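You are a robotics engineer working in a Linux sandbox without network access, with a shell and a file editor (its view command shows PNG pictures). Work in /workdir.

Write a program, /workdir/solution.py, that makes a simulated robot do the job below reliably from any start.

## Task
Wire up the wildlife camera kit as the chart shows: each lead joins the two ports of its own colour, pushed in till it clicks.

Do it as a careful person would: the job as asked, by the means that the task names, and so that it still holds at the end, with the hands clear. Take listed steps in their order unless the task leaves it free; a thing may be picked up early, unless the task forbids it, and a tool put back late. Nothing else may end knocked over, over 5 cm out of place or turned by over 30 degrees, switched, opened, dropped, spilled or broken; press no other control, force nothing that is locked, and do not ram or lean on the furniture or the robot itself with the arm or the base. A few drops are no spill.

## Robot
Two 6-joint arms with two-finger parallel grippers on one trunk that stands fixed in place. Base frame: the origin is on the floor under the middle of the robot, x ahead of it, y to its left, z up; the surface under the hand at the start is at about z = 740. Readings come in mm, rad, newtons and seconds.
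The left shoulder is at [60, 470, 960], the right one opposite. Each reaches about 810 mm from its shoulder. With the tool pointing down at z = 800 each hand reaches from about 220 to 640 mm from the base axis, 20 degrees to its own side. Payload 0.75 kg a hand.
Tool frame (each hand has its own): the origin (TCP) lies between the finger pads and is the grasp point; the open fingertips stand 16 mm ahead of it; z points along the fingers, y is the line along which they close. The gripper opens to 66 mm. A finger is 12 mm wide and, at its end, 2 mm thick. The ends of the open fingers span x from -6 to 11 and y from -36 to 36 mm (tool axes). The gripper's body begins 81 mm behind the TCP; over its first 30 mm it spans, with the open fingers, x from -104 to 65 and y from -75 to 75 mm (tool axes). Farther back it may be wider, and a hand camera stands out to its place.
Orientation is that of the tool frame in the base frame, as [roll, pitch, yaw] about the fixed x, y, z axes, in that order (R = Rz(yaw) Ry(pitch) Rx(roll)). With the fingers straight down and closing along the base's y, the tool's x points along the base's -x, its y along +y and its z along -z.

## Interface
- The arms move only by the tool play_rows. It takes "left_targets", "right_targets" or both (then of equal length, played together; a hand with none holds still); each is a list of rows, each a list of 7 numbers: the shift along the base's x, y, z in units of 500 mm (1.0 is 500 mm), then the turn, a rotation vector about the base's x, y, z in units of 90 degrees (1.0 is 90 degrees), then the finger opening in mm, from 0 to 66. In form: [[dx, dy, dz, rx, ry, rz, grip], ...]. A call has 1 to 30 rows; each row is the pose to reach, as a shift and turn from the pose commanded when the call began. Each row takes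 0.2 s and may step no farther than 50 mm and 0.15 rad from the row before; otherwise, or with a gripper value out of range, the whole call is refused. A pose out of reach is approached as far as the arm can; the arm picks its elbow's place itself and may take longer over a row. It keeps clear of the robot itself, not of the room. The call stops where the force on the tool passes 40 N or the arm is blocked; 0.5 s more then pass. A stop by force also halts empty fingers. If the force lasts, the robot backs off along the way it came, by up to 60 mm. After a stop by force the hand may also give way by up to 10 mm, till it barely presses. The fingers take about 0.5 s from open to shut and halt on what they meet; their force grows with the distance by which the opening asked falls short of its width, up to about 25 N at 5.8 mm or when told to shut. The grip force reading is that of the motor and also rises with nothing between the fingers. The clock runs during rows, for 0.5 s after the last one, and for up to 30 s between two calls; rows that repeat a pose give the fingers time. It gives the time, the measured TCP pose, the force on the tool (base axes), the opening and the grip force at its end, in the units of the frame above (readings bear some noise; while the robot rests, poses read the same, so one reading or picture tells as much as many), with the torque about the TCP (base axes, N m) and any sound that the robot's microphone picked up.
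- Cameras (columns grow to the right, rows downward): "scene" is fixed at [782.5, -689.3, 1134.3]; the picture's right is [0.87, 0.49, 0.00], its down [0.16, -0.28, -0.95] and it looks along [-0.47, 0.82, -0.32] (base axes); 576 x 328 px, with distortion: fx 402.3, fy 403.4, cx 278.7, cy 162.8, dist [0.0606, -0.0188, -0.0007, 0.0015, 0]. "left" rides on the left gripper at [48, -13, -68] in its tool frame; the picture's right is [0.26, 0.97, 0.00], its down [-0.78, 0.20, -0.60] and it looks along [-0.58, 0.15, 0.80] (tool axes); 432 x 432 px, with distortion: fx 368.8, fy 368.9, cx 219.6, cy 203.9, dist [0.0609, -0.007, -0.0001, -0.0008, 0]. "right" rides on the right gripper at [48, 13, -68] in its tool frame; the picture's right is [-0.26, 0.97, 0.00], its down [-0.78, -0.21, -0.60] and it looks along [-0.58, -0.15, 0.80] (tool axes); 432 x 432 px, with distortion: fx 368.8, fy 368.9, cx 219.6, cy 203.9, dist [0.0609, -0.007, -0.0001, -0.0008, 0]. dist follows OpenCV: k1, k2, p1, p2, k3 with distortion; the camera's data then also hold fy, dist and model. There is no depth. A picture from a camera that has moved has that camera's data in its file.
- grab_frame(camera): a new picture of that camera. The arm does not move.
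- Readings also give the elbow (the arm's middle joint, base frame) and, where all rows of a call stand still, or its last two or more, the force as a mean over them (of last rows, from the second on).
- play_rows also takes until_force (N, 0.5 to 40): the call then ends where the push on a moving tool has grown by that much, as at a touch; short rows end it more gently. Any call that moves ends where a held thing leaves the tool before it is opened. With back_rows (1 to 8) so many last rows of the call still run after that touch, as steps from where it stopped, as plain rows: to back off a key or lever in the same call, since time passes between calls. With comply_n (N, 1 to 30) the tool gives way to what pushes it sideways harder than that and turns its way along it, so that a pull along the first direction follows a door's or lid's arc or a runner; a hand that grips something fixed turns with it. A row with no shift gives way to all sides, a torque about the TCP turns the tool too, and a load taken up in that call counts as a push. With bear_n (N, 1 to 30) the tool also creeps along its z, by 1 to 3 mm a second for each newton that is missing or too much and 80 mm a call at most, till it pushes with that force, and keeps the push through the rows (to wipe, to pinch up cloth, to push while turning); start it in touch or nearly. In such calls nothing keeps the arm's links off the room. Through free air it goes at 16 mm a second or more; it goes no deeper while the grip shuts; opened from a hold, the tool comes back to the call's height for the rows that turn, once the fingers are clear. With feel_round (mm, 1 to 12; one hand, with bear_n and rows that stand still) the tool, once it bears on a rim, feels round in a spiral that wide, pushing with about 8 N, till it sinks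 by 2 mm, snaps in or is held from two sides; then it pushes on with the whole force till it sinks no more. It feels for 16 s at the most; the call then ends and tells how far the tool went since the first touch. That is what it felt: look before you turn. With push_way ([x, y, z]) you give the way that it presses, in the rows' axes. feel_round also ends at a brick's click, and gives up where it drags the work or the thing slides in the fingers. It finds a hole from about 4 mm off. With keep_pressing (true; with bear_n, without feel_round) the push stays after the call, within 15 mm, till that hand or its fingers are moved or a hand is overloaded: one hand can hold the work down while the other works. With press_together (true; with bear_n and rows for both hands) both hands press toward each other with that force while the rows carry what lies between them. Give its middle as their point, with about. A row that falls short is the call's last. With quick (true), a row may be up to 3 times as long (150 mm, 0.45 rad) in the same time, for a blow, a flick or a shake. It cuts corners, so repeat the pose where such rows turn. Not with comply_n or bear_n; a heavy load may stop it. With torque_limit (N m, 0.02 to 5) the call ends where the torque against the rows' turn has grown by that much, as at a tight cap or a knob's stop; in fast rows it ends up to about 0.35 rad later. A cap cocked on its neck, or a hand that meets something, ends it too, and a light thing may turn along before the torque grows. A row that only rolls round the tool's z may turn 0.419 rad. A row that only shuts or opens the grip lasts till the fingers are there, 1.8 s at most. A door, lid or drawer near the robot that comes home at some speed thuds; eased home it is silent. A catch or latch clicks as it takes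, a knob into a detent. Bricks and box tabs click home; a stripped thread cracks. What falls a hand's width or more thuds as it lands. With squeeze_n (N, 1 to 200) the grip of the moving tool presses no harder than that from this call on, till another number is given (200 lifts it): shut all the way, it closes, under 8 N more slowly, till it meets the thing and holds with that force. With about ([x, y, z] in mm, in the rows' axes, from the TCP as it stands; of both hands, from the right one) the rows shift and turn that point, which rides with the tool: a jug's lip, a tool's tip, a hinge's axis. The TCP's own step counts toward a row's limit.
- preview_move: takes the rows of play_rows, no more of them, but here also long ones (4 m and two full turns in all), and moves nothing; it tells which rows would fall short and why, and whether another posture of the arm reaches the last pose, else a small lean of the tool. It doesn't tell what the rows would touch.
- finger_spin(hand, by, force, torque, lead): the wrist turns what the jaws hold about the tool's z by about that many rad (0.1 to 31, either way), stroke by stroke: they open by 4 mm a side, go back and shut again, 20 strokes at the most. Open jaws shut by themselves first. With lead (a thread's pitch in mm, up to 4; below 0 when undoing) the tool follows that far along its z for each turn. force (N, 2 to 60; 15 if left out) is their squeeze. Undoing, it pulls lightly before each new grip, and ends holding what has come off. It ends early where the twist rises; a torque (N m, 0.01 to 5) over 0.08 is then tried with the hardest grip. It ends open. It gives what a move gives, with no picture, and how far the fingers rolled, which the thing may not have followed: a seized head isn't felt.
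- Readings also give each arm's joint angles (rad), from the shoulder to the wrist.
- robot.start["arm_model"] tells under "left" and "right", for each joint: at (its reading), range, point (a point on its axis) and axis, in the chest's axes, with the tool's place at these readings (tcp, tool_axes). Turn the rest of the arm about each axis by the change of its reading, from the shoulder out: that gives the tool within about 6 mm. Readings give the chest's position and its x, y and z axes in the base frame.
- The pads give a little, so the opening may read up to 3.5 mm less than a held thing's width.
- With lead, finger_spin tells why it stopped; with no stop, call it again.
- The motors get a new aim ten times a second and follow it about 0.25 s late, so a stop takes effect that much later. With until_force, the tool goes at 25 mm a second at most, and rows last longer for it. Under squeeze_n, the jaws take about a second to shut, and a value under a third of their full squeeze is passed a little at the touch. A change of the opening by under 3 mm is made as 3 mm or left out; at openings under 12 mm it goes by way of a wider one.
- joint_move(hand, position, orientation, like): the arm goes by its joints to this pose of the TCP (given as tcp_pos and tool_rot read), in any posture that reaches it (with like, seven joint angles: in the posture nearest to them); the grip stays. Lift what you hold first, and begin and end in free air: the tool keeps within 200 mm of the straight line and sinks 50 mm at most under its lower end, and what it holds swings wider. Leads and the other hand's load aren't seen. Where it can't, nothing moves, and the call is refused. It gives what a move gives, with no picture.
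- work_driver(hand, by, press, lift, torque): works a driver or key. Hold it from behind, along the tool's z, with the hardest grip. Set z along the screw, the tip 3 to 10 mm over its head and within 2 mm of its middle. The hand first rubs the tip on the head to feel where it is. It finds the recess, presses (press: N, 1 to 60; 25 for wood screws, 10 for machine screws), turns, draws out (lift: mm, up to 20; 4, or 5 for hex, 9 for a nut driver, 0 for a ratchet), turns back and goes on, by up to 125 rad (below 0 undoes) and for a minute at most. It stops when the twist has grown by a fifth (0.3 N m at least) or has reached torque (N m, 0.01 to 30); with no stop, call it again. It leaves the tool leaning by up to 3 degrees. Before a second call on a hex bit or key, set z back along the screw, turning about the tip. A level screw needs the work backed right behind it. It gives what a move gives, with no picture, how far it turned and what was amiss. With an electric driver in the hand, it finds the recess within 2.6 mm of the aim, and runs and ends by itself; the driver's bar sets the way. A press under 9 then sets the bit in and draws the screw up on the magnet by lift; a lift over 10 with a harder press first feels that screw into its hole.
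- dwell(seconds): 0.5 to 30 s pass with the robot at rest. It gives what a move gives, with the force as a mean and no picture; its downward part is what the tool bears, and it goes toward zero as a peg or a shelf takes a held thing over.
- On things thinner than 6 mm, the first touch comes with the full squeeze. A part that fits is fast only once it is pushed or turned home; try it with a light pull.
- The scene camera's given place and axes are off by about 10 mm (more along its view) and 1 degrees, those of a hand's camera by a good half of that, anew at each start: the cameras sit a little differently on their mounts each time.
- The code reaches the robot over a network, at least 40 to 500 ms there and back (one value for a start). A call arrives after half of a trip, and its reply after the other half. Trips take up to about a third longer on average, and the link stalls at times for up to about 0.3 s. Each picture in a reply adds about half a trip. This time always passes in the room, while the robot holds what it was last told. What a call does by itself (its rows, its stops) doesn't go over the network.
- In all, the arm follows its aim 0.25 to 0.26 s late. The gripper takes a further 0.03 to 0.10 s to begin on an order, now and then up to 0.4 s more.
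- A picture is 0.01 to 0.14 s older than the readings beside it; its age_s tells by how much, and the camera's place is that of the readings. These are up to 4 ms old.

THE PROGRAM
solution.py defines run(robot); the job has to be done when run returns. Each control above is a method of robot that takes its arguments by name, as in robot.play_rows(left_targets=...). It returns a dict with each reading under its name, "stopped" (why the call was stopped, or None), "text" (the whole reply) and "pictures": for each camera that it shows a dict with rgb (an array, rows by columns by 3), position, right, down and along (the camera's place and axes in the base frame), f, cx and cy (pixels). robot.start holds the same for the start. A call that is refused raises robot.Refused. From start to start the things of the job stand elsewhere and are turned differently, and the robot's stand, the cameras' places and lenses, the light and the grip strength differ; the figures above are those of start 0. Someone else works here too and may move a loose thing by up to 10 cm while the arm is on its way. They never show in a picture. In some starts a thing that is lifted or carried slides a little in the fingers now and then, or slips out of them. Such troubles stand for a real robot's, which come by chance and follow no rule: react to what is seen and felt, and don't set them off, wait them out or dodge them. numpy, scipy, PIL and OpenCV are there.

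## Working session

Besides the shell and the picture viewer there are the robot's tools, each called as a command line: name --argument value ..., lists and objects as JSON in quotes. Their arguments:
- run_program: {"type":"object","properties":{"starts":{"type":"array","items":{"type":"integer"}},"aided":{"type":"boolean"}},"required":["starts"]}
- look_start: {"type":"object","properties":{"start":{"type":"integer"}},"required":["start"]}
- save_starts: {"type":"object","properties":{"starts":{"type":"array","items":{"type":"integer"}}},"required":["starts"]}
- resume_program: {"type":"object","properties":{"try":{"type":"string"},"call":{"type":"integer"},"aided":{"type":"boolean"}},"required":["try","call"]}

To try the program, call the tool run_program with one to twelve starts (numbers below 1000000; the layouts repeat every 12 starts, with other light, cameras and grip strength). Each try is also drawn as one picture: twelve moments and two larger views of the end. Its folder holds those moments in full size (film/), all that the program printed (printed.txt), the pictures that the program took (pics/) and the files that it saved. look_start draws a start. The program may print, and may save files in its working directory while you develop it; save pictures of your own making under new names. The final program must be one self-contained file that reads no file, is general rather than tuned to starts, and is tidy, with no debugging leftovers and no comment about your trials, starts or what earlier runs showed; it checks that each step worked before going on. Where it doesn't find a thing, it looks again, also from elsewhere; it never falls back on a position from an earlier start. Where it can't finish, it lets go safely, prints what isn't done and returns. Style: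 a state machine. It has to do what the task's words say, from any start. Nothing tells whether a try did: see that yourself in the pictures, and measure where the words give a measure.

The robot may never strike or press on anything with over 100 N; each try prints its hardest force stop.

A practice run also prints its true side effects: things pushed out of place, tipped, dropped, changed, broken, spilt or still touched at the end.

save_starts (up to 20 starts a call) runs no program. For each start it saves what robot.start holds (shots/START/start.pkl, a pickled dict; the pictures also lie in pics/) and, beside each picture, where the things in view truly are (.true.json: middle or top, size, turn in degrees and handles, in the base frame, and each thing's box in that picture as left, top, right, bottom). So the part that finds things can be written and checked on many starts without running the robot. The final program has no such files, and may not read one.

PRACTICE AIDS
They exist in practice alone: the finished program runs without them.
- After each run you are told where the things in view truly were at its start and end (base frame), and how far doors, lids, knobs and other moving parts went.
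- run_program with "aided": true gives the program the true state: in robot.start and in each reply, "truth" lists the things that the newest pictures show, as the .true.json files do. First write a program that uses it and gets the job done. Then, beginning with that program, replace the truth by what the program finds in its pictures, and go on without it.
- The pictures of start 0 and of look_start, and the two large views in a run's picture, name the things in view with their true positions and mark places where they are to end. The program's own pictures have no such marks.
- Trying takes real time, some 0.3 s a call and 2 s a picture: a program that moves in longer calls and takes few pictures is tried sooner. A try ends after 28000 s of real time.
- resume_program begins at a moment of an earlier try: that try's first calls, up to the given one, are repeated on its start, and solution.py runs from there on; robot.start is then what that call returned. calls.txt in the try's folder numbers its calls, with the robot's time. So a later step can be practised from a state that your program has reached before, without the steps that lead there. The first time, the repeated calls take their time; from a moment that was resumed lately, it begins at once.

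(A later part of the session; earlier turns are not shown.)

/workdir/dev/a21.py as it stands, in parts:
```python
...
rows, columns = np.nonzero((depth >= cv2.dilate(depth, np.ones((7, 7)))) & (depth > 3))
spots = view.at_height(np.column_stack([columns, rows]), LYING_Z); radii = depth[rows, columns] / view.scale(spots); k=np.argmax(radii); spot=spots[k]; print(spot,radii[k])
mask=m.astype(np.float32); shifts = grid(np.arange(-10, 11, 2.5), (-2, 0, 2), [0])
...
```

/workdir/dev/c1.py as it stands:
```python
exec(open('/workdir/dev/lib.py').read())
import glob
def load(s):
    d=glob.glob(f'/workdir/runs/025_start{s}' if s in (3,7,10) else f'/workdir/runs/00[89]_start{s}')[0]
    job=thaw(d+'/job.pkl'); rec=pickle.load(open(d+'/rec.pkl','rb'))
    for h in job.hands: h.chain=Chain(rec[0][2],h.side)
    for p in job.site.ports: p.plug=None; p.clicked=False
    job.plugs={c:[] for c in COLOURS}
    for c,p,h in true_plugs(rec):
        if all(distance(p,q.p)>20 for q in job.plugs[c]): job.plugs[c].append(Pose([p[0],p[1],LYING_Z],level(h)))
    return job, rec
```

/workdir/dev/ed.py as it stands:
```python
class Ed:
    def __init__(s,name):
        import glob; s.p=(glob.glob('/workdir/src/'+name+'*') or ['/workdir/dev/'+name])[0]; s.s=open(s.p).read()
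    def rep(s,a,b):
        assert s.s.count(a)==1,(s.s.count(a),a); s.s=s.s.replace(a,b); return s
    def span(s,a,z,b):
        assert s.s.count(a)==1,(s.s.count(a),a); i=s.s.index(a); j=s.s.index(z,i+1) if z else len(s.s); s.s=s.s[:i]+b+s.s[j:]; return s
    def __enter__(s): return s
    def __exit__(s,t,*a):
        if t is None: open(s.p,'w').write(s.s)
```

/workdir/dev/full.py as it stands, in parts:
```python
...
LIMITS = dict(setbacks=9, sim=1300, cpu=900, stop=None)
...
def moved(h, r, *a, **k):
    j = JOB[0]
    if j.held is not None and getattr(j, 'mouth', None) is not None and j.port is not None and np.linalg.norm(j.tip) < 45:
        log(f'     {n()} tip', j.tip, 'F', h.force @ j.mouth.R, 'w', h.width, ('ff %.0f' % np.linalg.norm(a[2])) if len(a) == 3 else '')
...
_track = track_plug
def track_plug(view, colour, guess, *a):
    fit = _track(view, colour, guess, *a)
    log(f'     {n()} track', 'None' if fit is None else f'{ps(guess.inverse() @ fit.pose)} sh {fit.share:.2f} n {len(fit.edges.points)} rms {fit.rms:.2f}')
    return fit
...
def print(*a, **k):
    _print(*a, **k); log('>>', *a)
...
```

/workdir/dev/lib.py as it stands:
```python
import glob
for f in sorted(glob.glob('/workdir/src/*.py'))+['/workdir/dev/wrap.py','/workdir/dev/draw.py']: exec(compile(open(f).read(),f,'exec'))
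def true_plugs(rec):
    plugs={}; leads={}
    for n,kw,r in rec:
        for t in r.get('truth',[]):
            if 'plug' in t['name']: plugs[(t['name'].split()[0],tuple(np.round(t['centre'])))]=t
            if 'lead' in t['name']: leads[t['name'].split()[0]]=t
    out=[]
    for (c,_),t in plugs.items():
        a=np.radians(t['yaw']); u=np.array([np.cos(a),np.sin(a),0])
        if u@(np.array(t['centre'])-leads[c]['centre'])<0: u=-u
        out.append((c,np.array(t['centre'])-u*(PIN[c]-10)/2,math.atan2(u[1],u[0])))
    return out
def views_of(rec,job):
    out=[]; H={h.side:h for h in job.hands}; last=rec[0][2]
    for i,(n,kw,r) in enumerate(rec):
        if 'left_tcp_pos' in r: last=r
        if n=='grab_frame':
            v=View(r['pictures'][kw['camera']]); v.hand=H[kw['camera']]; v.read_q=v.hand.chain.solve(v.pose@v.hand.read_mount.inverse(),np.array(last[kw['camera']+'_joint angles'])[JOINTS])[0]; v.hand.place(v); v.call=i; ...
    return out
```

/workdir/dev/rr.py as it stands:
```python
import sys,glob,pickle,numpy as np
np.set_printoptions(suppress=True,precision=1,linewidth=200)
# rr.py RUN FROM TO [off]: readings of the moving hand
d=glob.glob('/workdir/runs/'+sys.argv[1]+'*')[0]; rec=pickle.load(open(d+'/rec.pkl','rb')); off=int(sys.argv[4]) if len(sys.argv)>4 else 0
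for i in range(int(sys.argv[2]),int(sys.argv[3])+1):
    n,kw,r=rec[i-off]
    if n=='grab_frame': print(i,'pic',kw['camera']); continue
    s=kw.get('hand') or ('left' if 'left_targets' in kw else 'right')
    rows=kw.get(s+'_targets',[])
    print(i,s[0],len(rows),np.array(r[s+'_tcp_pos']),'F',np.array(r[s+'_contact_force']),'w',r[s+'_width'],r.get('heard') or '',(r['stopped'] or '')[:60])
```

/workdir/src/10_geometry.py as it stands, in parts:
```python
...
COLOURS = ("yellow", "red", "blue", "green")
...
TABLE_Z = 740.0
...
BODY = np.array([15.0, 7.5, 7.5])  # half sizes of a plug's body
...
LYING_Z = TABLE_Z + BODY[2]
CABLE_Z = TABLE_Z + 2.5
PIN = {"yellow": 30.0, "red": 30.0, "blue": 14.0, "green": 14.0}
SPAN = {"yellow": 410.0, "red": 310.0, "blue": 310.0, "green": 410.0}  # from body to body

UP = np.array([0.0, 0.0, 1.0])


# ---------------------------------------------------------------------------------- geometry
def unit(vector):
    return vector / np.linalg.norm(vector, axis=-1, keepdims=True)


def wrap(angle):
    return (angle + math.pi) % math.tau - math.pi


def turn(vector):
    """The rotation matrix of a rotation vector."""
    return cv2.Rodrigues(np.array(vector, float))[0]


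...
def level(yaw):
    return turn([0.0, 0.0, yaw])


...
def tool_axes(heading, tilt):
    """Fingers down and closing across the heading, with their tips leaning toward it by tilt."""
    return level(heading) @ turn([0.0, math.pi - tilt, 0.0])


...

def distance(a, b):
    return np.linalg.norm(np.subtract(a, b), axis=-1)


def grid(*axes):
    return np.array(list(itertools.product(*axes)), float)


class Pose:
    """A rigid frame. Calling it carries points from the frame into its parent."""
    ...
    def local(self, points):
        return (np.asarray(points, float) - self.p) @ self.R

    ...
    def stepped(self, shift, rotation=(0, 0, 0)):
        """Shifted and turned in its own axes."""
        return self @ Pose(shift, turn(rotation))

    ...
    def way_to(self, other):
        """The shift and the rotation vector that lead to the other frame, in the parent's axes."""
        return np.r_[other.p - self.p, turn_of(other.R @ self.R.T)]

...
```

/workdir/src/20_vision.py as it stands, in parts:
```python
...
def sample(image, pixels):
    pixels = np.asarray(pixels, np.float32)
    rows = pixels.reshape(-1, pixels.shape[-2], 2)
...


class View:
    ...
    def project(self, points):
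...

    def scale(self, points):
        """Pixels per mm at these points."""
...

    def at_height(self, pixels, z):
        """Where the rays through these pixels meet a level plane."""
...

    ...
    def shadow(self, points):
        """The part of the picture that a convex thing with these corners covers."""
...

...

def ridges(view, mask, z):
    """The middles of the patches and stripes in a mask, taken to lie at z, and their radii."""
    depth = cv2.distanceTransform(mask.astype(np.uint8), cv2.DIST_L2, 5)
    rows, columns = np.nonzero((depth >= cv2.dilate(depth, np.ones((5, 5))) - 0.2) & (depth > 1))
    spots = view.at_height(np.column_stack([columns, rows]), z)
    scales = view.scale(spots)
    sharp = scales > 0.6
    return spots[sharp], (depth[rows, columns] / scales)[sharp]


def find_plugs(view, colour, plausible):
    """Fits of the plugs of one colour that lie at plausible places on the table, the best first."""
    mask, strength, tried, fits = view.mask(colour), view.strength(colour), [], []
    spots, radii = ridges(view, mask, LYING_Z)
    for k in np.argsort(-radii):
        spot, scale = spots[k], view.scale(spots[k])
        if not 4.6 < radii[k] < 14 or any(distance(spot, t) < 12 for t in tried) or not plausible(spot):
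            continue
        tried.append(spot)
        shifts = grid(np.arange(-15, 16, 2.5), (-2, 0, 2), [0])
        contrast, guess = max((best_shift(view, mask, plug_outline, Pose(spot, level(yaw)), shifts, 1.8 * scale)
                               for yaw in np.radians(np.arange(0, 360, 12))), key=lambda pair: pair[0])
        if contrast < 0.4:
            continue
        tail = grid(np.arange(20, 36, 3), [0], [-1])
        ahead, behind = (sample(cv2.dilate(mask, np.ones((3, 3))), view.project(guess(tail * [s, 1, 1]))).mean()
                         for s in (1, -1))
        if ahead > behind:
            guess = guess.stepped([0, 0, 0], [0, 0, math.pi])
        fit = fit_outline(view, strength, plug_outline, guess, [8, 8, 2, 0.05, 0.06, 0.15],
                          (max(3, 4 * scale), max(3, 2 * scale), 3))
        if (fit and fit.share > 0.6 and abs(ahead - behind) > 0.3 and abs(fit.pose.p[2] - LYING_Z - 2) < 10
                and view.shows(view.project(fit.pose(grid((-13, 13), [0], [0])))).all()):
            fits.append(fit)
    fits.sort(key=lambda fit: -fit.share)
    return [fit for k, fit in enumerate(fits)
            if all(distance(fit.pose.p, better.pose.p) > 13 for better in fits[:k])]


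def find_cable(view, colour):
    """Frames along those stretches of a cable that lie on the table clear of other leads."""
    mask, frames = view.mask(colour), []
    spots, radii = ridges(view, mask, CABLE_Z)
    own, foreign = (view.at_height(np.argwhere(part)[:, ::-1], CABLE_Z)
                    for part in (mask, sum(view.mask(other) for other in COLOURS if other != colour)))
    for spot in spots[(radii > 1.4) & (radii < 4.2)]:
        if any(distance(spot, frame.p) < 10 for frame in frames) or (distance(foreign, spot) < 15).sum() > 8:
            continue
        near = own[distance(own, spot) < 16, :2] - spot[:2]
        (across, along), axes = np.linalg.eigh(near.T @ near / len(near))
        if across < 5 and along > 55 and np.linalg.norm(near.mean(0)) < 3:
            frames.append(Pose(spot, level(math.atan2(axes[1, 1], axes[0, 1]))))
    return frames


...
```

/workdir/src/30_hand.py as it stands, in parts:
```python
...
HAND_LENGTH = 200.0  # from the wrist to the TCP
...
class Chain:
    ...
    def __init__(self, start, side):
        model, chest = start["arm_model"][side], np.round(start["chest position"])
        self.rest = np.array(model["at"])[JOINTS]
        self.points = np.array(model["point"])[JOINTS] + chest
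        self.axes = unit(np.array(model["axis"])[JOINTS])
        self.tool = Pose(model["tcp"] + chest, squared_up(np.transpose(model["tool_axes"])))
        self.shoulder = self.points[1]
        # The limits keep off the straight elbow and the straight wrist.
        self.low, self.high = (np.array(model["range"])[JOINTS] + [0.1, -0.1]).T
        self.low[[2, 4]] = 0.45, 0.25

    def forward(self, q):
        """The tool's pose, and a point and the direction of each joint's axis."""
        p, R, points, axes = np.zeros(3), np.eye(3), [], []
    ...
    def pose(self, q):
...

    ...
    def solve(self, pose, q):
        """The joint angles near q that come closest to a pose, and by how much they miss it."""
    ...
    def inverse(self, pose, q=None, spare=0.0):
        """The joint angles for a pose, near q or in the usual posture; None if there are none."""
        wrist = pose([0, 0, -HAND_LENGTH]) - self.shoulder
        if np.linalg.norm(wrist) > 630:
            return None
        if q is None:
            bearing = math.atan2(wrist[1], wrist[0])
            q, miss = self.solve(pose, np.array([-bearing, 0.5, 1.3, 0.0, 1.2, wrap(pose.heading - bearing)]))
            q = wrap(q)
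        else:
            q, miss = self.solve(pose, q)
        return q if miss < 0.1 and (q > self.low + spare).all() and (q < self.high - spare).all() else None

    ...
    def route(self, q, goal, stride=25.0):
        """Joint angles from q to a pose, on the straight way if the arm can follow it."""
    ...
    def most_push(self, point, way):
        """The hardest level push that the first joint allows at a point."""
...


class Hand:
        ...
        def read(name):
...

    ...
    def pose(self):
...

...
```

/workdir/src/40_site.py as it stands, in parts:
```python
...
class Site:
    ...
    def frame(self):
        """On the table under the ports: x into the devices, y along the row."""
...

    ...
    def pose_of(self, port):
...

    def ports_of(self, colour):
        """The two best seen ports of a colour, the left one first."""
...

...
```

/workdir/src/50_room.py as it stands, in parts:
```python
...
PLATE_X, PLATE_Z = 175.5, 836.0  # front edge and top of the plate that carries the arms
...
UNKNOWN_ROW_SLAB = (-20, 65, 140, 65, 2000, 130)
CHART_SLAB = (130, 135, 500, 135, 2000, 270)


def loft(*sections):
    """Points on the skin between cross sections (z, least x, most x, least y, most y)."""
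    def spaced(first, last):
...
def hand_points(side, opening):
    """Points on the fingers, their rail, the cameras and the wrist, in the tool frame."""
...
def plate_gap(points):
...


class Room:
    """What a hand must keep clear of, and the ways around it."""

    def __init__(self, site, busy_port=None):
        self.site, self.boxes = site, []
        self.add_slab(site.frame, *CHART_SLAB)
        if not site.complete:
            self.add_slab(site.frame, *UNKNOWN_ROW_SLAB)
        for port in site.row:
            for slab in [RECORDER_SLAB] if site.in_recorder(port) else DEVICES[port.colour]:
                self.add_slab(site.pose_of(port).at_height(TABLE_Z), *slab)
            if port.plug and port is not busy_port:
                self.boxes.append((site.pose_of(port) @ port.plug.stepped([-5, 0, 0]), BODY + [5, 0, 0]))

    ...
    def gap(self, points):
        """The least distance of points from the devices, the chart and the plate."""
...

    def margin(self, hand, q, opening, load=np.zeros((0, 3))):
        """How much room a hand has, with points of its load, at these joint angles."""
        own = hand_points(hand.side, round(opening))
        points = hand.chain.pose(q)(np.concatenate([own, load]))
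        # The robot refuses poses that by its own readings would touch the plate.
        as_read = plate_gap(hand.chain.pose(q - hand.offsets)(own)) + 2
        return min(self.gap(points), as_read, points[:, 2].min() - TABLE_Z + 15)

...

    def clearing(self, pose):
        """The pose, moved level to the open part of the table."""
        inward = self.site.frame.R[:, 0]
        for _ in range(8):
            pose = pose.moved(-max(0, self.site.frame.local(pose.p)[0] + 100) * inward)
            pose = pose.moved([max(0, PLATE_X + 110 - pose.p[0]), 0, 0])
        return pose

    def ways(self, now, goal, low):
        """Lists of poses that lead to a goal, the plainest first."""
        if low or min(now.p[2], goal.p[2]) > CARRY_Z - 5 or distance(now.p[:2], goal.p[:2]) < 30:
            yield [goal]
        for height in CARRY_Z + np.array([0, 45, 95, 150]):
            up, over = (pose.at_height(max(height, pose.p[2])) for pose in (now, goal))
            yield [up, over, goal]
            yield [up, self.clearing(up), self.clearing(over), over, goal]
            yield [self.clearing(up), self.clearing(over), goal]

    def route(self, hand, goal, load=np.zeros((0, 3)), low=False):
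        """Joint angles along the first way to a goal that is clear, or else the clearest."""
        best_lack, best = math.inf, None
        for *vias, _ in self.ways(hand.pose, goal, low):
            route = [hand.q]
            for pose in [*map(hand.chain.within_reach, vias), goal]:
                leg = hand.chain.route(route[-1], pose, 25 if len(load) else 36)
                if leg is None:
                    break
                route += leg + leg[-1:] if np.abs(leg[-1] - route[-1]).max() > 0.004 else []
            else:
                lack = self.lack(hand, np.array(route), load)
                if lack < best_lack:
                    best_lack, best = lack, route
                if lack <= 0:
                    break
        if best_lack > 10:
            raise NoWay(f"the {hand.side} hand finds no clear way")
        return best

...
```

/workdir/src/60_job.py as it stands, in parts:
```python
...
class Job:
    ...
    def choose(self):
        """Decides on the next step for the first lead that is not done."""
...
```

View /tmp/a.png

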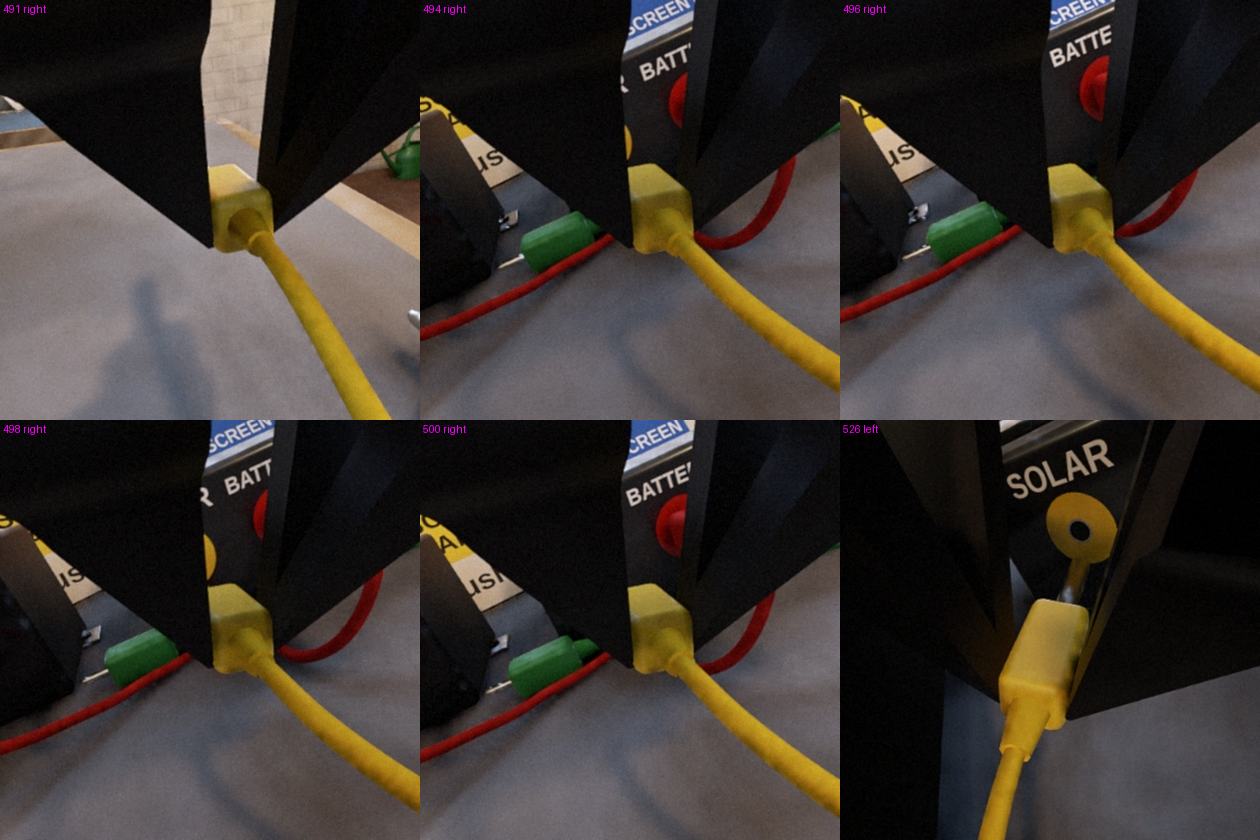

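```bash
cd /workdir; cp -r src /tmp/src_v1
python3 - <<'E'
exec(open('dev/ed.py').read())
with Ed('30') as e:
    e.rep("""        self.low[[2, 4]] = 0.45, 0.25
""","""        self.low[[2, 4]] = 0.45, 0.25
        stretched = self.pose(np.where(np.arange(6) == 2, self.low, self.rest))
        self.reach = distance(stretched([0, 0, -HAND_LENGTH]), self.shoulder) + 3
""")
    e.rep("if np.linalg.norm(wrist) > 630:","if np.linalg.norm(wrist) > self.reach:")
with Ed('50') as e:
    e.rep('''    def __init__(self, site, busy_port=None):
        self.site, self.boxes = site, []
''','''    def __init__(self, site, busy_port=None, tether=None):
        self.site, self.tether, self.boxes = site, tether, []
''')
    e.span("    def margin(self, hand, q","    def clearing",'''    def margin(self, hand, q, opening, load=NO_POINTS):
        """How much room a hand has, with points of its load, at these joint angles."""
        own, tool = hand_points(hand.side, round(opening)), hand.chain.pose(q)
        points = tool(np.concatenate([own, load]))
        # The robot refuses poses that by its own readings would touch the plate.
        as_read = plate_gap(hand.chain.pose(q - hand.offsets)(own)) + 2
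        slack = self.tether.length - distance(tool.p, self.tether.anchor) + 10 if self.tether else math.inf
        return min(self.gap(points), as_read, points[:, 2].min() - TABLE_Z + 15, slack)

    def margin_at(self, hand, tool, opening, load=NO_POINTS):
        """The same for a pose; nothing if the arm does not reach it with something to spare."""
        q = hand.chain.inverse(tool, spare=0.08)
        return -math.inf if q is None else self.margin(hand, q, opening, load)

''')
    e.rep("def ways(self, now, goal, low):","def ways(self, now, goal):")
    e.rep("if low or min(","if min(")
    e.rep("def route(self, hand, goal, load=np.zeros((0, 3)), low=False):","def route(self, hand, goal, load=NO_POINTS):")
    e.rep("self.ways(hand.pose, goal, low)","self.ways(hand.pose, goal)")
    e.rep("CHART_SLAB = (130, 135, 500, 135, 2000, 270)\n","""CHART_SLAB = (130, 135, 500, 135, 2000, 270)

# A lead that is plugged in at one end lets the hand that holds it get no farther from there.
Tether = namedtuple("Tether", "anchor length")
""")
with Ed('10') as e:
    e.rep("UP = np.array([0.0, 0.0, 1.0])\n","UP = np.array([0.0, 0.0, 1.0])\nNO_POINTS = np.zeros((0, 3))\n")
    e.rep('''def distance(a, b):''','''def pointing(spot, toward):
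    """The level frame at a spot whose x axis points toward another."""
    return Pose(spot, level(math.atan2(toward[1] - spot[1], toward[0] - spot[0])))


def distance(a, b):''')
with Ed('20') as e:
    e.span("def find_cable(view, colour):","def track_plug",'''def find_cable(view, colour, plugs):
    """Points that have a lead's colour but are not on these plugs, taken to lie on the table."""
    mask = view.mask(colour)
    for plug in plugs:
        mask *= 1 - view.shadow(plug(grid(*[(-1, 1)] * 3) * (BODY + 2)))
    points = view.at_height(2 * np.argwhere(mask[::2, ::2])[:, ::-1], CABLE_Z)
    return points[view.scale(points) > 0.6]


def follow_cable(points, plug):
    """Frames along the cable behind a plug, x toward it, each with the length of lead up to it."""
    here, length = plug.stepped([-22, 0, 0]).at_height(CABLE_Z), 22.0
    while length < 260:
        x, y, _ = here.local(points).T
        step, bend = np.hypot(x, y), np.abs(np.arctan2(y, -x))
        ahead = (step > 10) & (step < 28) & (bend < 1.0)
        if not ahead.any():
            return
        spot = points[ahead][np.argmin((step / 12 + 2 * bend)[ahead])]
        for _ in range(2):
            spot = points[distance(points, spot) < 4.5].mean(0)
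        here, length = pointing(spot, here.p), length + max(5, distance(spot, here.p))
        yield here, length


def track_cable(view, colour, guess):
    """The frame of a stretch of cable near a guess, or None."""
    mask, lines = view.mask(colour), grid((0, -5, 5), np.arange(-9, 10, 1.5), [0])[:, [1, 0, 2]]
    frames = [guess.stepped([0, y, 0], [0, 0, yaw])
              for y, yaw in grid(np.arange(-12, 12.1, 0.5), np.arange(-4, 5) / 10)]
    filled = sample(mask, np.array([view.project(frame(lines)) for frame in frames]))
    middle, *flanks = filled.reshape(len(frames), 3, -1).mean(2).T
    contrast = middle - np.maximum(*flanks)
    if contrast.max() < 0.6:
        return None
    best = frames[contrast.argmax()]
    steps = [best.way_to(frame) for frame, value in zip(frames, contrast)
             if value > contrast.max() - 0.1 and distance(frame.p, best.p) < 5]
    return best.moved(*np.mean(steps, 0).reshape(2, 3))


''')
    e.rep('''def ridges(view, mask, z):
    """The middles of the patches and stripes in a mask, taken to lie at z, and their radii."""''','''def ridges(view, mask):
    """The middles of the patches and stripes in a mask, taken to lie on the table, and their radii."""''')
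    e.rep("np.column_stack([columns, rows]), z)","np.column_stack([columns, rows]), LYING_Z)")
    e.rep("ridges(view, mask, LYING_Z)","ridges(view, mask)")
E
cat > src/55_plans.py <<'E'
# ---------------------------------------------------------------------------------- planning

PAD = np.array([3.0, 0.0, 9.0])  # where the fingers bear on a plug, in the tool frame
TIP_HEIGHT = 3.0  # of the fingertips over the underside of a plug
GRASP_OPENING = 25.0
PINCH_OPENING = 18.0
HOVER = 42.0
LEAST_MARGIN = 2.0
MOST_PUSH = 30.0  # N
TAIL = grid((-25, -33), (-3, 3), [0])  # the boot and the stiff end of the cable

# Ways of holding a plug to push it in: the fingers' tilt, their place along the body, the cost.
GRIPS = sorted(((math.radians(tilt), along, cost + 0.06 * abs(along + 3))
                for tilt, cost in ((20, 0), (10, 0.3), (30, 0.5), (0, 0.9), (40, 1.6), (50, 3))
                for along in (-3, -8, 3, 9)), key=lambda grip: grip[2])
# Ways of entering a port: the roll about the pin, the slant of the first touch, and the cost.
ENTRIES = sorted(((math.radians(roll), math.radians(slant), 0.04 * abs(roll) + 0.1 * abs(slant))
                  for roll in range(-45, 46, 15) for slant in (0, 15, -15)), key=lambda entry: entry[2])
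# Postures for merely moving a lead: tilt, roll, half a turn or none, and the cost.
POSTURES = sorted(((math.radians(tilt), math.radians(roll), half, abs(tilt - 5) / 35 + abs(roll) / 8 + half / 10)
                   for tilt in (0, 15, -15, 30, -30, 42) for roll in (0, 8, -8, 16, -16, 23, -23)
                   for half in (0, math.pi)), key=lambda posture: posture[3])

Entry = namedtuple("Entry", "roll slant cost")
# The handle is the frame of a plug or of a stretch of cable, and the grip is the tool in that
# frame. The goal is a port, or the pose in which the handle is to be put down.
Plan = namedtuple("Plan", "hand handle grip goal cost tether", defaults=[None])


def grip_pose(tilt, along, roll=0.0, half=0.0, height=TIP_HEIGHT):
    """The tool in the frame of a plug that it grips."""
    R = turn([roll, 0, 0]) @ tool_axes(half, tilt)
    tips = grid((-1.3, 8.6), (-GRASP_OPENING / 2, GRASP_OPENING / 2), [16]) @ R.T
    pad = R @ PAD
    return Pose([along - pad[0], -pad[1], height - 6 * abs(roll) - BODY[2] - tips[:, 2].min()], R)


def pinch_pose(tilt, roll, half):
    """The tool in the frame of a stretch of cable, with a fingertip on the table."""
    R = turn([roll, 0, 0]) @ tool_axes(half, tilt)
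    tips = grid((-1.3, 8.6), (-PINCH_OPENING / 2, PINCH_OPENING / 2), [16]) @ R.T
    return Pose([*-tips.mean(0)[:2], TABLE_Z - CABLE_Z - tips[:, 2].min()], R)


def hover_pose(tool, height=HOVER):
    return tool.stepped([0, 0, -height])


def entering(colour, depth, roll, slant=0.0):
    """A plug in its port's frame, with the tip that deep; a slant fades as the pin goes in."""
    slant *= np.clip(1 - depth / (0.35 * PIN[colour]), 0, 1)
    return Pose(R=level(slant)).stepped([depth - BODY[0] - PIN[colour], 0, 0], [roll, 0, 0])


def roll_of(plug):
    return math.atan2(plug.R[2, 1], plug.R[2, 2])


def holding_depth(colour):
    """From this depth on a plug stays in its port without the hand."""
    return 0.55 * PIN[colour]


def tightness(margin):
    return math.inf if margin < LEAST_MARGIN else max(0.0, 20 / (margin + 1) - 1.25)


def cheapest(plans):
    return min(filter(None, plans), key=lambda plan: plan.cost, default=None)


class Planner:
    """Chooses hands, grips and postures that reach and keep clear, with the ports as they are now."""

    def __init__(self, site, hands):
        self.site, self.hands = site, hands
        self.room = Room(site)
        self.clutter = NO_POINTS  # what lies on the table besides the plug at work
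        self.known_grips = {}

    # ---- plugging in

    def stroke(self, room, hand, port, held, depths, roll, slant=0.0):
        """The margins of a hand at these depths of its plug, up to the first that is too tight."""
        margins = []
        for depth in depths:
            tool = self.site.pose_of(port) @ entering(port.colour, depth, roll, slant) @ held.inverse()
            margins.append(room.margin_at(hand, tool, 0, held(TAIL)))
            if margins[-1] < LEAST_MARGIN:
                break
        return margins

    def weakness(self, hand, port):
        """By how much a hand falls short of the hardest push that a port may need."""
        return max(0.0, MOST_PUSH - hand.chain.most_push(port.p, self.site.frame.R[:, 0]))

    def entry(self, hand, port, held, limit=math.inf):
        """The best way into a port for a plug held like this, or None."""
        best, pin = Entry(None, None, limit), PIN[port.colour]
        for roll, slant, cost in ENTRIES:
            cost += self.weakness(hand, port) / 3
            if cost >= best.cost:
                break
            depths = (-5, 0.35 * pin, holding_depth(port.colour) + 1, pin)
            margins = self.stroke(self.room, hand, port, held, depths, roll, slant)
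            # Where the hand has no room to push the plug home, it takes a second grip.
            cost += min(tightness(min(margins)), tightness(min(margins[:3])) + 4)
            if cost < best.cost:
                best = Entry(roll, slant, cost)
        return best if best.cost < limit else None

    def grips_for(self, port):
        """The hands and grips that serve for a port, each with what it costs more than the best."""
        if port not in self.known_grips:
            least, found = math.inf, []
            for (tilt, along, cost), hand in itertools.product(GRIPS, self.hands):
                entry = self.entry(hand, port, grip_pose(tilt, along).inverse(), least + 6 - cost)
                if entry:
                    found.append((cost + entry.cost, hand, tilt, along))
                    least = min(least, cost + entry.cost)
            self.known_grips[port] = sorted(((cost - least, *grip) for cost, *grip in found),
                                            key=lambda grip: grip[0])
        return self.known_grips[port]

    def grasp_cost(self, hand, tool, opening=GRASP_OPENING, room=None):
        room = room or self.room
        margin = room.margin_at(hand, tool, opening)
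        if margin >= LEAST_MARGIN:
            margin = min(margin, room.margin_at(hand, hover_pose(tool), opening))
        return tightness(margin - 1)

    def crowded(self, handle, along, inner, outer):
        """Whether anything lies where the fingers come down beside a handle."""
        x, y, _ = np.abs(handle.local(self.clutter) - [along, 0, 0]).T
        return ((x < 8) & (y > inner) & (y < outer)).sum() > 3

    def pick(self, plug, port, limit=math.inf, rolls=(0, 8, -8, 16, -16), count=None):
        """The best way to take a lying plug to a port, or None."""
        best = Plan(None, plug, None, port, limit)
        for base, hand, tilt, along in self.grips_for(port)[:count]:
            base += 3 * self.crowded(plug, along, 6, 16)
            for roll in np.radians(rolls):
                cost, grip = base + 6 * abs(roll), grip_pose(tilt, along, roll)
                if cost < best.cost:
                    cost += self.grasp_cost(hand, plug @ grip)
                    best = min(best, Plan(hand, plug, grip, port, cost), key=lambda plan: plan.cost)
        return best if best.hand else None

    def regrip(self, port):
        """The best way to take hold of a plug that is part way in, or None."""
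        room, pin, plans = Room(self.site, port), PIN[port.colour], []
        depth = port.plug([BODY[0] + pin, 0, 0])[0]
        depths = np.linspace(min(depth, pin), pin, 5)
        rolls = [roll for roll in roll_of(port.plug) + np.radians((0, 90, -90)) if abs(roll) < 1]
        for roll, (tilt, along, cost), hand in itertools.product(rolls, GRIPS, self.hands):
            plug = self.site.pose_of(port) @ entering(port.colour, depth, roll)
            grip = grip_pose(tilt, along, height=0.0)
            cost += abs(roll) + self.grasp_cost(hand, plug @ grip, room=room)
            if cost < math.inf:
                margins = self.stroke(room, hand, port, grip.inverse(), depths, roll)
                clear = [margin for margin in margins if margin >= LEAST_MARGIN]
                if len(clear) > 1:
                    cost += tightness(min(clear)) + 6 * (len(depths) - len(clear)) + self.weakness(hand, port)
                    plans.append(Plan(hand, plug, grip, port, cost))
        return cheapest(plans)

    # ---- moving a lead to where its plug can be taken

    def tether(self, colour, length=0.0):
        """What holds back a hand that has a lead at this length from its loose end, if anything."""
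        return next((Tether(self.site.pose_of(port)([-40, 0, 0]), SPAN[colour] - 25 - length)
                     for port in self.site.ports_of(colour) if port.plug), None)

    def spots(self):
        """Points all over the open part of the table."""
        middle = self.site.frame.local(np.mean([port.p for port in self.site.row], 0))[1]
        spots = self.site.frame(grid(np.arange(-80, -201, -30), middle + np.arange(-360, 361, 40), [0]))
        return spots[spots[:, 0] > PLATE_X + 50]

    def best_drop(self, hand, grip, drops, ports, tether, limit=math.inf, halfway=False):
        """The cost and the pose of the best of these (cost, handle, plug) drops.

        A drop is good if the plug can then be taken to one of the ports. With halfway, it will
        also do if only this hand can take it.
        """
        best, rated = (limit, None), []
        for cost, handle, plug in drops:
            x, y, _ = np.abs(plug.local(self.clutter)).T
            depth = self.site.frame.local(plug.p)[0]
            if -190 < depth < -65 and not (tether and distance(handle.p, tether.anchor) > tether.length - 25):
                rated.append((cost + min(3.0, ((x < 32) & (y < 22)).sum() / 15), handle, plug))
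        for cost, handle, plug in sorted(rated, key=lambda drop: drop[0]):
            if cost >= best[0]:
                break
            cost += self.grasp_cost(hand, handle @ grip)
            if cost < best[0]:
                pick = cheapest(self.pick(plug, port, min(3, best[0] - cost), [0], 8) for port in ports)
                if pick:
                    best = (cost + pick.cost, handle)
                elif halfway and cost + 4 < best[0] and self.grasp_cost(hand, plug @ grip_pose(0.2, -3)) < 1:
                    best = (cost + 4, handle)
        return best

    def put_down(self, hand, grip, plug, ports, limit=math.inf):
        """The cost and the pose of the best place to put down a plug that a hand grips like this."""
        places = [Pose(spot, level(self.site.yaw + yaw)).at_height(LYING_Z)
                  for spot in self.spots() for yaw in np.radians((0, 45, -45, 90, -90))]
        drops = [(distance(place.p, plug.p) / 200 + abs(wrap(place.heading - plug.heading)) / 3, place, place)
                 for place in places if distance(place.p, plug.p) > 40]
        return self.best_drop(hand, grip, drops, ports, self.tether(ports[0].colour), limit)

    def holds(self, hand, options, opening):
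        """The cheapest few of these (cost, handle, grip, ...) that a hand can take, with their full costs."""
        found = []
        for cost, handle, grip, *rest in sorted(options, key=lambda option: option[0]):
            if len(found) >= 3 and cost >= found[2][0]:
                break
            cost += self.grasp_cost(hand, handle @ grip, opening)
            if cost < 9:
                found = sorted(found + [(cost, handle, grip, *rest)], key=lambda hold: hold[0])
        return found[:3]

    def body_holds(self, hand, plug):
        options = []
        for along in (-2, -8, 4, 10):
            # Over a cable that lies in their way the fingers stay higher.
            crowded = self.crowded(plug, along, 6, 16)
            height, extra = (7.0, 2.0) if crowded else (TIP_HEIGHT, abs(along + 2) / 20)
            options += [(cost + extra, plug, grip_pose(tilt, along, roll, half, height),
                         grip_pose(tilt, along, 0.0, half, height)) for tilt, roll, half, cost in POSTURES]
        return self.holds(hand, options, GRASP_OPENING)

    def shift(self, plug, ports):
        """The best way to take a plug by its body and put it down in a better place, or None."""
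        best = Plan(None, plug, None, None, math.inf)
        for hand in self.hands:
            for cost, _, grip, squared in self.body_holds(hand, plug):
                extra, place = self.put_down(hand, squared, plug, ports, best.cost - cost)
                if place:
                    best = Plan(hand, plug, grip, place, cost + extra, self.tether(ports[0].colour))
        return best if best.hand else None

    def tow(self, plug, ports, cable, sure=True):
        """The best way to pinch the cable behind a plug and draw it to a better place, or None.

        Unless the plug is sure to be the lead's end, the cable is drawn no farther from its other end.
        """
        best, options = Plan(None, None, None, None, math.inf), []
        for piece, length in list(follow_cable(cable, plug))[1::2]:
            extra = length / 70 + 4 * self.crowded(piece, 0, 5, 14)
            options += [(cost + extra, piece, pinch_pose(tilt, roll, half), pinch_pose(tilt, 0, half), length)
                        for tilt, roll, half, cost in POSTURES if abs(roll) < 0.3]
        for hand in self.hands:
            for cost, piece, grip, squared, length in self.holds(hand, options, PINCH_OPENING):
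                tether = self.tether(ports[0].colour, length)
                if tether:
                    now = distance(piece.p, tether.anchor) + 25
                    tether = Tether(tether.anchor, max(now, tether.length) if sure else now)
                # The plug trails behind the fingers.
                handles = [pointing(spot, plug.p).at_height(CABLE_Z) for spot in self.spots()
                           if distance(spot, plug.p) > length + 50]
                drops = [(distance(handle.p, piece.p) / 200, handle, handle.stepped([length, 0, 0]).at_height(LYING_Z))
                         for handle in handles]
                extra, drop = self.best_drop(hand, squared, drops, ports, tether, best.cost - cost, halfway=True)
                if drop:
                    best = Plan(hand, piece, grip, drop @ squared @ grip.inverse(), cost + extra, tether)
        return best if best.hand else None

E
cat > dev/c4.py <<'E'
exec(open('/workdir/dev/c1.py').read())
def line(a,b):
    n=int(distance(a,b)/2); u=unit(b-a); v=np.cross(u,UP)
    return np.array([a+t*(b-a)+w*v for t in np.linspace(0,1,n) for w in (-1.5,0,1.5)])*[1,1,0]+CABLE_Z*UP
def pf(k): return '-' if k is None else f'{k.hand.side[0]}{k.cost:.1f}'
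for s in map(int,sys.argv[1:]):
    job,rec=load(s); site=job.site; fr=site.frame; pl=Planner(site,job.hands); t=time.time(); out=[]
    cab={c:line(*[p([-17,0,0]) for p in job.plugs[c]]) for c in COLOURS}
    for c in COLOURS:
        ports=site.ports_of(c); pl.clutter=cab[c]
        l=f' {c[0]} '+' '.join('%s%.0f/%d'%(pl.grips_for(p)[0][1].side[0],math.degrees(pl.grips_for(p)[0][2]),pl.grips_for(p)[0][3]) if pl.grips_for(p) else 'NONE' for p in ports)
        for plug,port in zip(sorted(job.plugs[c],key=lambda p:-fr.local(p.p)[1]),ports):
            k=pl.pick(plug,port); l+=f' | {plug.p[:2].round().astype(int)} '+pf(k)
            if k is None or k.cost>3.5:
                t0=time.time(); a=pl.shift(plug,[port]); t1=time.time(); b=pl.tow(plug,[port],cab[c])
                l+=f' S {pf(a)} {t1-t0:.0f}s T {pf(b)} {time.time()-t1:.0f}s'+(' L%.0f'%distance(b.handle.p,plug.p) if b else '')
        out.append(l)
    print(s,'%.0fs'%(time.time()-t)); print('\n'.join(out))
E
export OMP_NUM_THREADS=1; (python3 dev/c4.py 0 1 2 3 4 5 > /tmp/o1 2>&1 &  python3 dev/c4.py 6 7 8 9 10 11 > /tmp/o2 2>&1; wait); cat /tmp/o1 /tmp/o2
```

```text
0 26s
 y l20/-3 r30/-8 | [234 108] l6.0 S r1.7 1s T l1.6 0s L43 | [ 508 -197] r0.0
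 r l20/-8 r30/-8 | [264 231] l1.9 | [468  -2] l4.6 S l2.0 1s T l1.8 0s L44
 b r30/-8 r30/-8 | [225  19] r0.3 | [ 449 -196] r0.0
 g r30/-8 r30/-8 | [364 159] - S - 1s T l7.3 1s L124 | [ 637 -147] - S - 0s T l8.4 1s L184
1 22s
 y l20/-3 r40/-8 | [291  47] l1.7 | [ 584 -240] r0.0
 r l20/-8 r30/-8 | [282 116] l0.8 | [ 500 -104] r0.8
 b r30/-8 r30/-8 | [244  17] r0.0 | [ 465 -202] r0.0
 g r30/-8 r30/-8 | [263 203] l6.9 S l1.1 0s T l1.8 0s L43 | [568 -72] - S r3.6 0s T l3.7 1s L84
2 22s
 y l20/-3 l20/-8 | [215 324] - S - 1s T r14.9 2s L224 | [420 -27] l0.0
 r l20/-8 l20/-8 | [219 196] l2.3 | [476  17] l0.0
 b l20/-8 r40/-8 | [251  82] l0.8 | [ 471 -137] r0.0
 g l20/-8 NONE | [256 239] l0.8 | [514 -64] - S - 2s T l6.2 1s L43
3 26s
 y l30/-8 l30/-8 | [589 175] l1.7 | [ 343 -152] - S r3.1 1s T r3.2 1s L64
 r l30/-8 l30/-8 | [449  57] l0.8 | [ 216 -148] r6.5 S r1.9 1s T r2.0 0s L43
 b l30/-8 r20/-8 | [422 141] l0.0 | [195 -70] - S r4.3 3s T r2.2 0s L84
 g l30/-8 r20/-3 | [527  54] - S l2.8 0s T r2.2 0s L84 | [ 232 -226] r4.1 S r2.1 1s T - 1s
4 24s
 y l20/-8 l20/-8 | [339 270] l0.0 | [ 436 -129] r2.7
 r l20/-8 r20/-8 | [370  31] l1.6 | [ 375 -279] r0.0
 b r20/-8 r20/-8 | [279  95] r0.0 | [ 272 -215] r0.0
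 g r20/-8 r30/-8 | [404 130] - S l0.6 0s T l1.4 0s L44 | [ 415 -277] r0.8
5 23s
 y l20/-8 l20/-8 | [270 232] l0.0 | [ 338 -172] r1.6
 r l20/-8 r20/-8 | [377 105] l0.0 | [ 378 -205] r0.0
 b r20/-8 r20/-8 | [260 119] r0.8 | [ 260 -191] r0.8
 g r20/-8 r30/-8 | [415 176] - S l0.9 0s T l1.5 0s L43 | [ 443 -233] r2.3
6 30s
 y l20/-8 l20/-8 | [278 320] l0.0 | [326 -87] l0.0
 r l20/-8 l20/-8 | [450 209] - S l4.3 1s T l4.7 2s L43 | [ 450 -101] r8.8 S r4.4 1s T r4.7 2s L43
 b l20/-8 r20/-8 | [274  93] l0.0 | [ 269 -217] r0.0
 g r20/-8 r30/-8 | [407 243] l1.6 | [ 397 -167] r0.0
7 20s
 y l20/-3 r30/-8 | [233  73] - S r1.6 1s T l1.7 0s L43 | [ 513 -226] r0.0
 r l20/-8 r30/-8 | [249 115] l0.0 | [ 469 -103] r0.0
 b r30/-8 r30/-8 | [205  30] r1.1 | [ 431 -184] r0.0
 g r30/-8 r30/-8 | [317 155] - S l2.0 1s T l1.7 0s L43 | [ 549 -185] r1.7
8 21s
 y l20/-3 r30/-8 | [261  82] l2.5 | [ 546 -213] r0.0
 r l20/-8 r30/-8 | [268 130] l0.8 | [487 -90] r0.8
 b r30/-8 r30/-8 | [261   1] r0.0 | [ 493 -206] r0.0
 g r30/-8 r50/-8 | [208 225] - S l7.5 1s T l2.3 0s L64 | [526 -35] - S r3.7 1s T l3.0 1s L124
9 24s
 y l20/-8 l20/-8 | [308  80] l0.0 | [ 329 -330] r1.5
 r l20/-8 r20/-8 | [401 225] l0.0 | [382 -85] r0.1
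 b r20/-8 r20/-8 | [266 191] l4.1 S l1.1 1s T r2.2 0s L43 | [ 269 -119] r0.0
 g r20/-8 r30/-8 | [443  30] r1.3 | [ 421 -379] - S r1.3 0s T r2.4 0s L84
10 23s
 y l20/3 r30/-8 | [206 259] - S - 1s T r8.4 2s L184 | [403 -90] r0.8
 r l20/-8 r30/-8 | [232 156] l1.7 | [445 -69] r0.0
 b r30/-8 r20/-8 | [269 -31] r0.0 | [ 503 -234] r0.0
 g r20/-8 r30/-8 | [314 177] - S l3.8 1s T l2.9 1s L43 | [ 558 -152] r1.7
11 29s
 y l20/-8 r20/-8 | [275 155] l0.0 | [ 286 -255] r0.0
 r l20/-8 r20/-8 | [ 323 -114] r1.5 | [ 328 -424] r0.0
 b r20/-8 r20/-8 | [253  24] r1.7 | [ 242 -285] r1.7
 g r20/-8 r30/-8 | [405  52] r2.5 | [ 404 -358] r10.3 S r5.3 2s T r4.1 2s L63
```

```bash
cd /workdir; cat > dev/c5.py <<'E'
exec(open('/workdir/dev/c1.py').read())
np.set_printoptions(precision=2)
job,rec=load(2); site=job.site; pl=Planner(site,job.hands); port=site.ports_of('green')[1]; h=job.hands[1]
print(port.p,h.chain.reach,h.chain.low,h.chain.high,h.chain.shoulder, h.offsets)
for tilt in (30,40,50,60,70):
  for roll in (0,-15):
    tool=site.pose_of(port)@entering('green',14,math.radians(roll))@grip_pose(math.radians(tilt),-8)
    w=tool([0,0,-200])-h.chain.shoulder; b=math.atan2(w[1],w[0])
    q,miss=h.chain.solve(tool,np.array([-b,.5,1.3,0,1.2,wrap(tool.heading-b)]))
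    print(tilt,roll,'%.0f'%np.linalg.norm(w),q,'%.2f'%miss,'%.1f'%pl.room.margin(h,q,0))
E
python3 dev/c5.py
```

```text
[663.47 -54.2  776.13] 603.9355243241343 [-2.95 -1.72  0.45 -2.95  0.25 -2.95] [2.95 1.12 3.01 2.95 2.1  2.95] [  60. -470.  960.] [ 0.01  0.01 -0.   -0.03 -0.02  0.03]
30 0 610 [ 0.57  1.29  0.36  0.12  0.98 -0.25] 20.35 22.4
30 -15 602 [ 0.65  1.27  0.42 -0.2   0.9  -0.13] 0.00 15.8
40 0 581 [ 0.56  1.12  0.77  0.26  0.58 -0.39] 0.00 15.2
40 -15 573 [ 0.63  1.09  0.85 -0.22  0.48 -0.09] 0.00 15.2
50 0 557 [ 0.55  1.05  1.    0.67  0.29 -0.81] 0.00 14.9
50 -15 550 [ 0.61  1.03  1.06  2.91 -0.15 -3.22] 0.00 14.9
60 0 540 [ 0.54  1.04  1.14 -1.24 -0.22  1.1 ] 0.00 14.8
60 -15 534 [ 0.59  1.03  1.18 -0.27 -0.14 -0.06] 0.00 14.8
70 0 530 [ 0.53  1.08  1.21 -0.61 -0.42  0.48] 0.00 15.0
70 -15 526 [ 0.57  1.07  1.23 -0.29 -0.41 -0.05] 0.00 15.0
```

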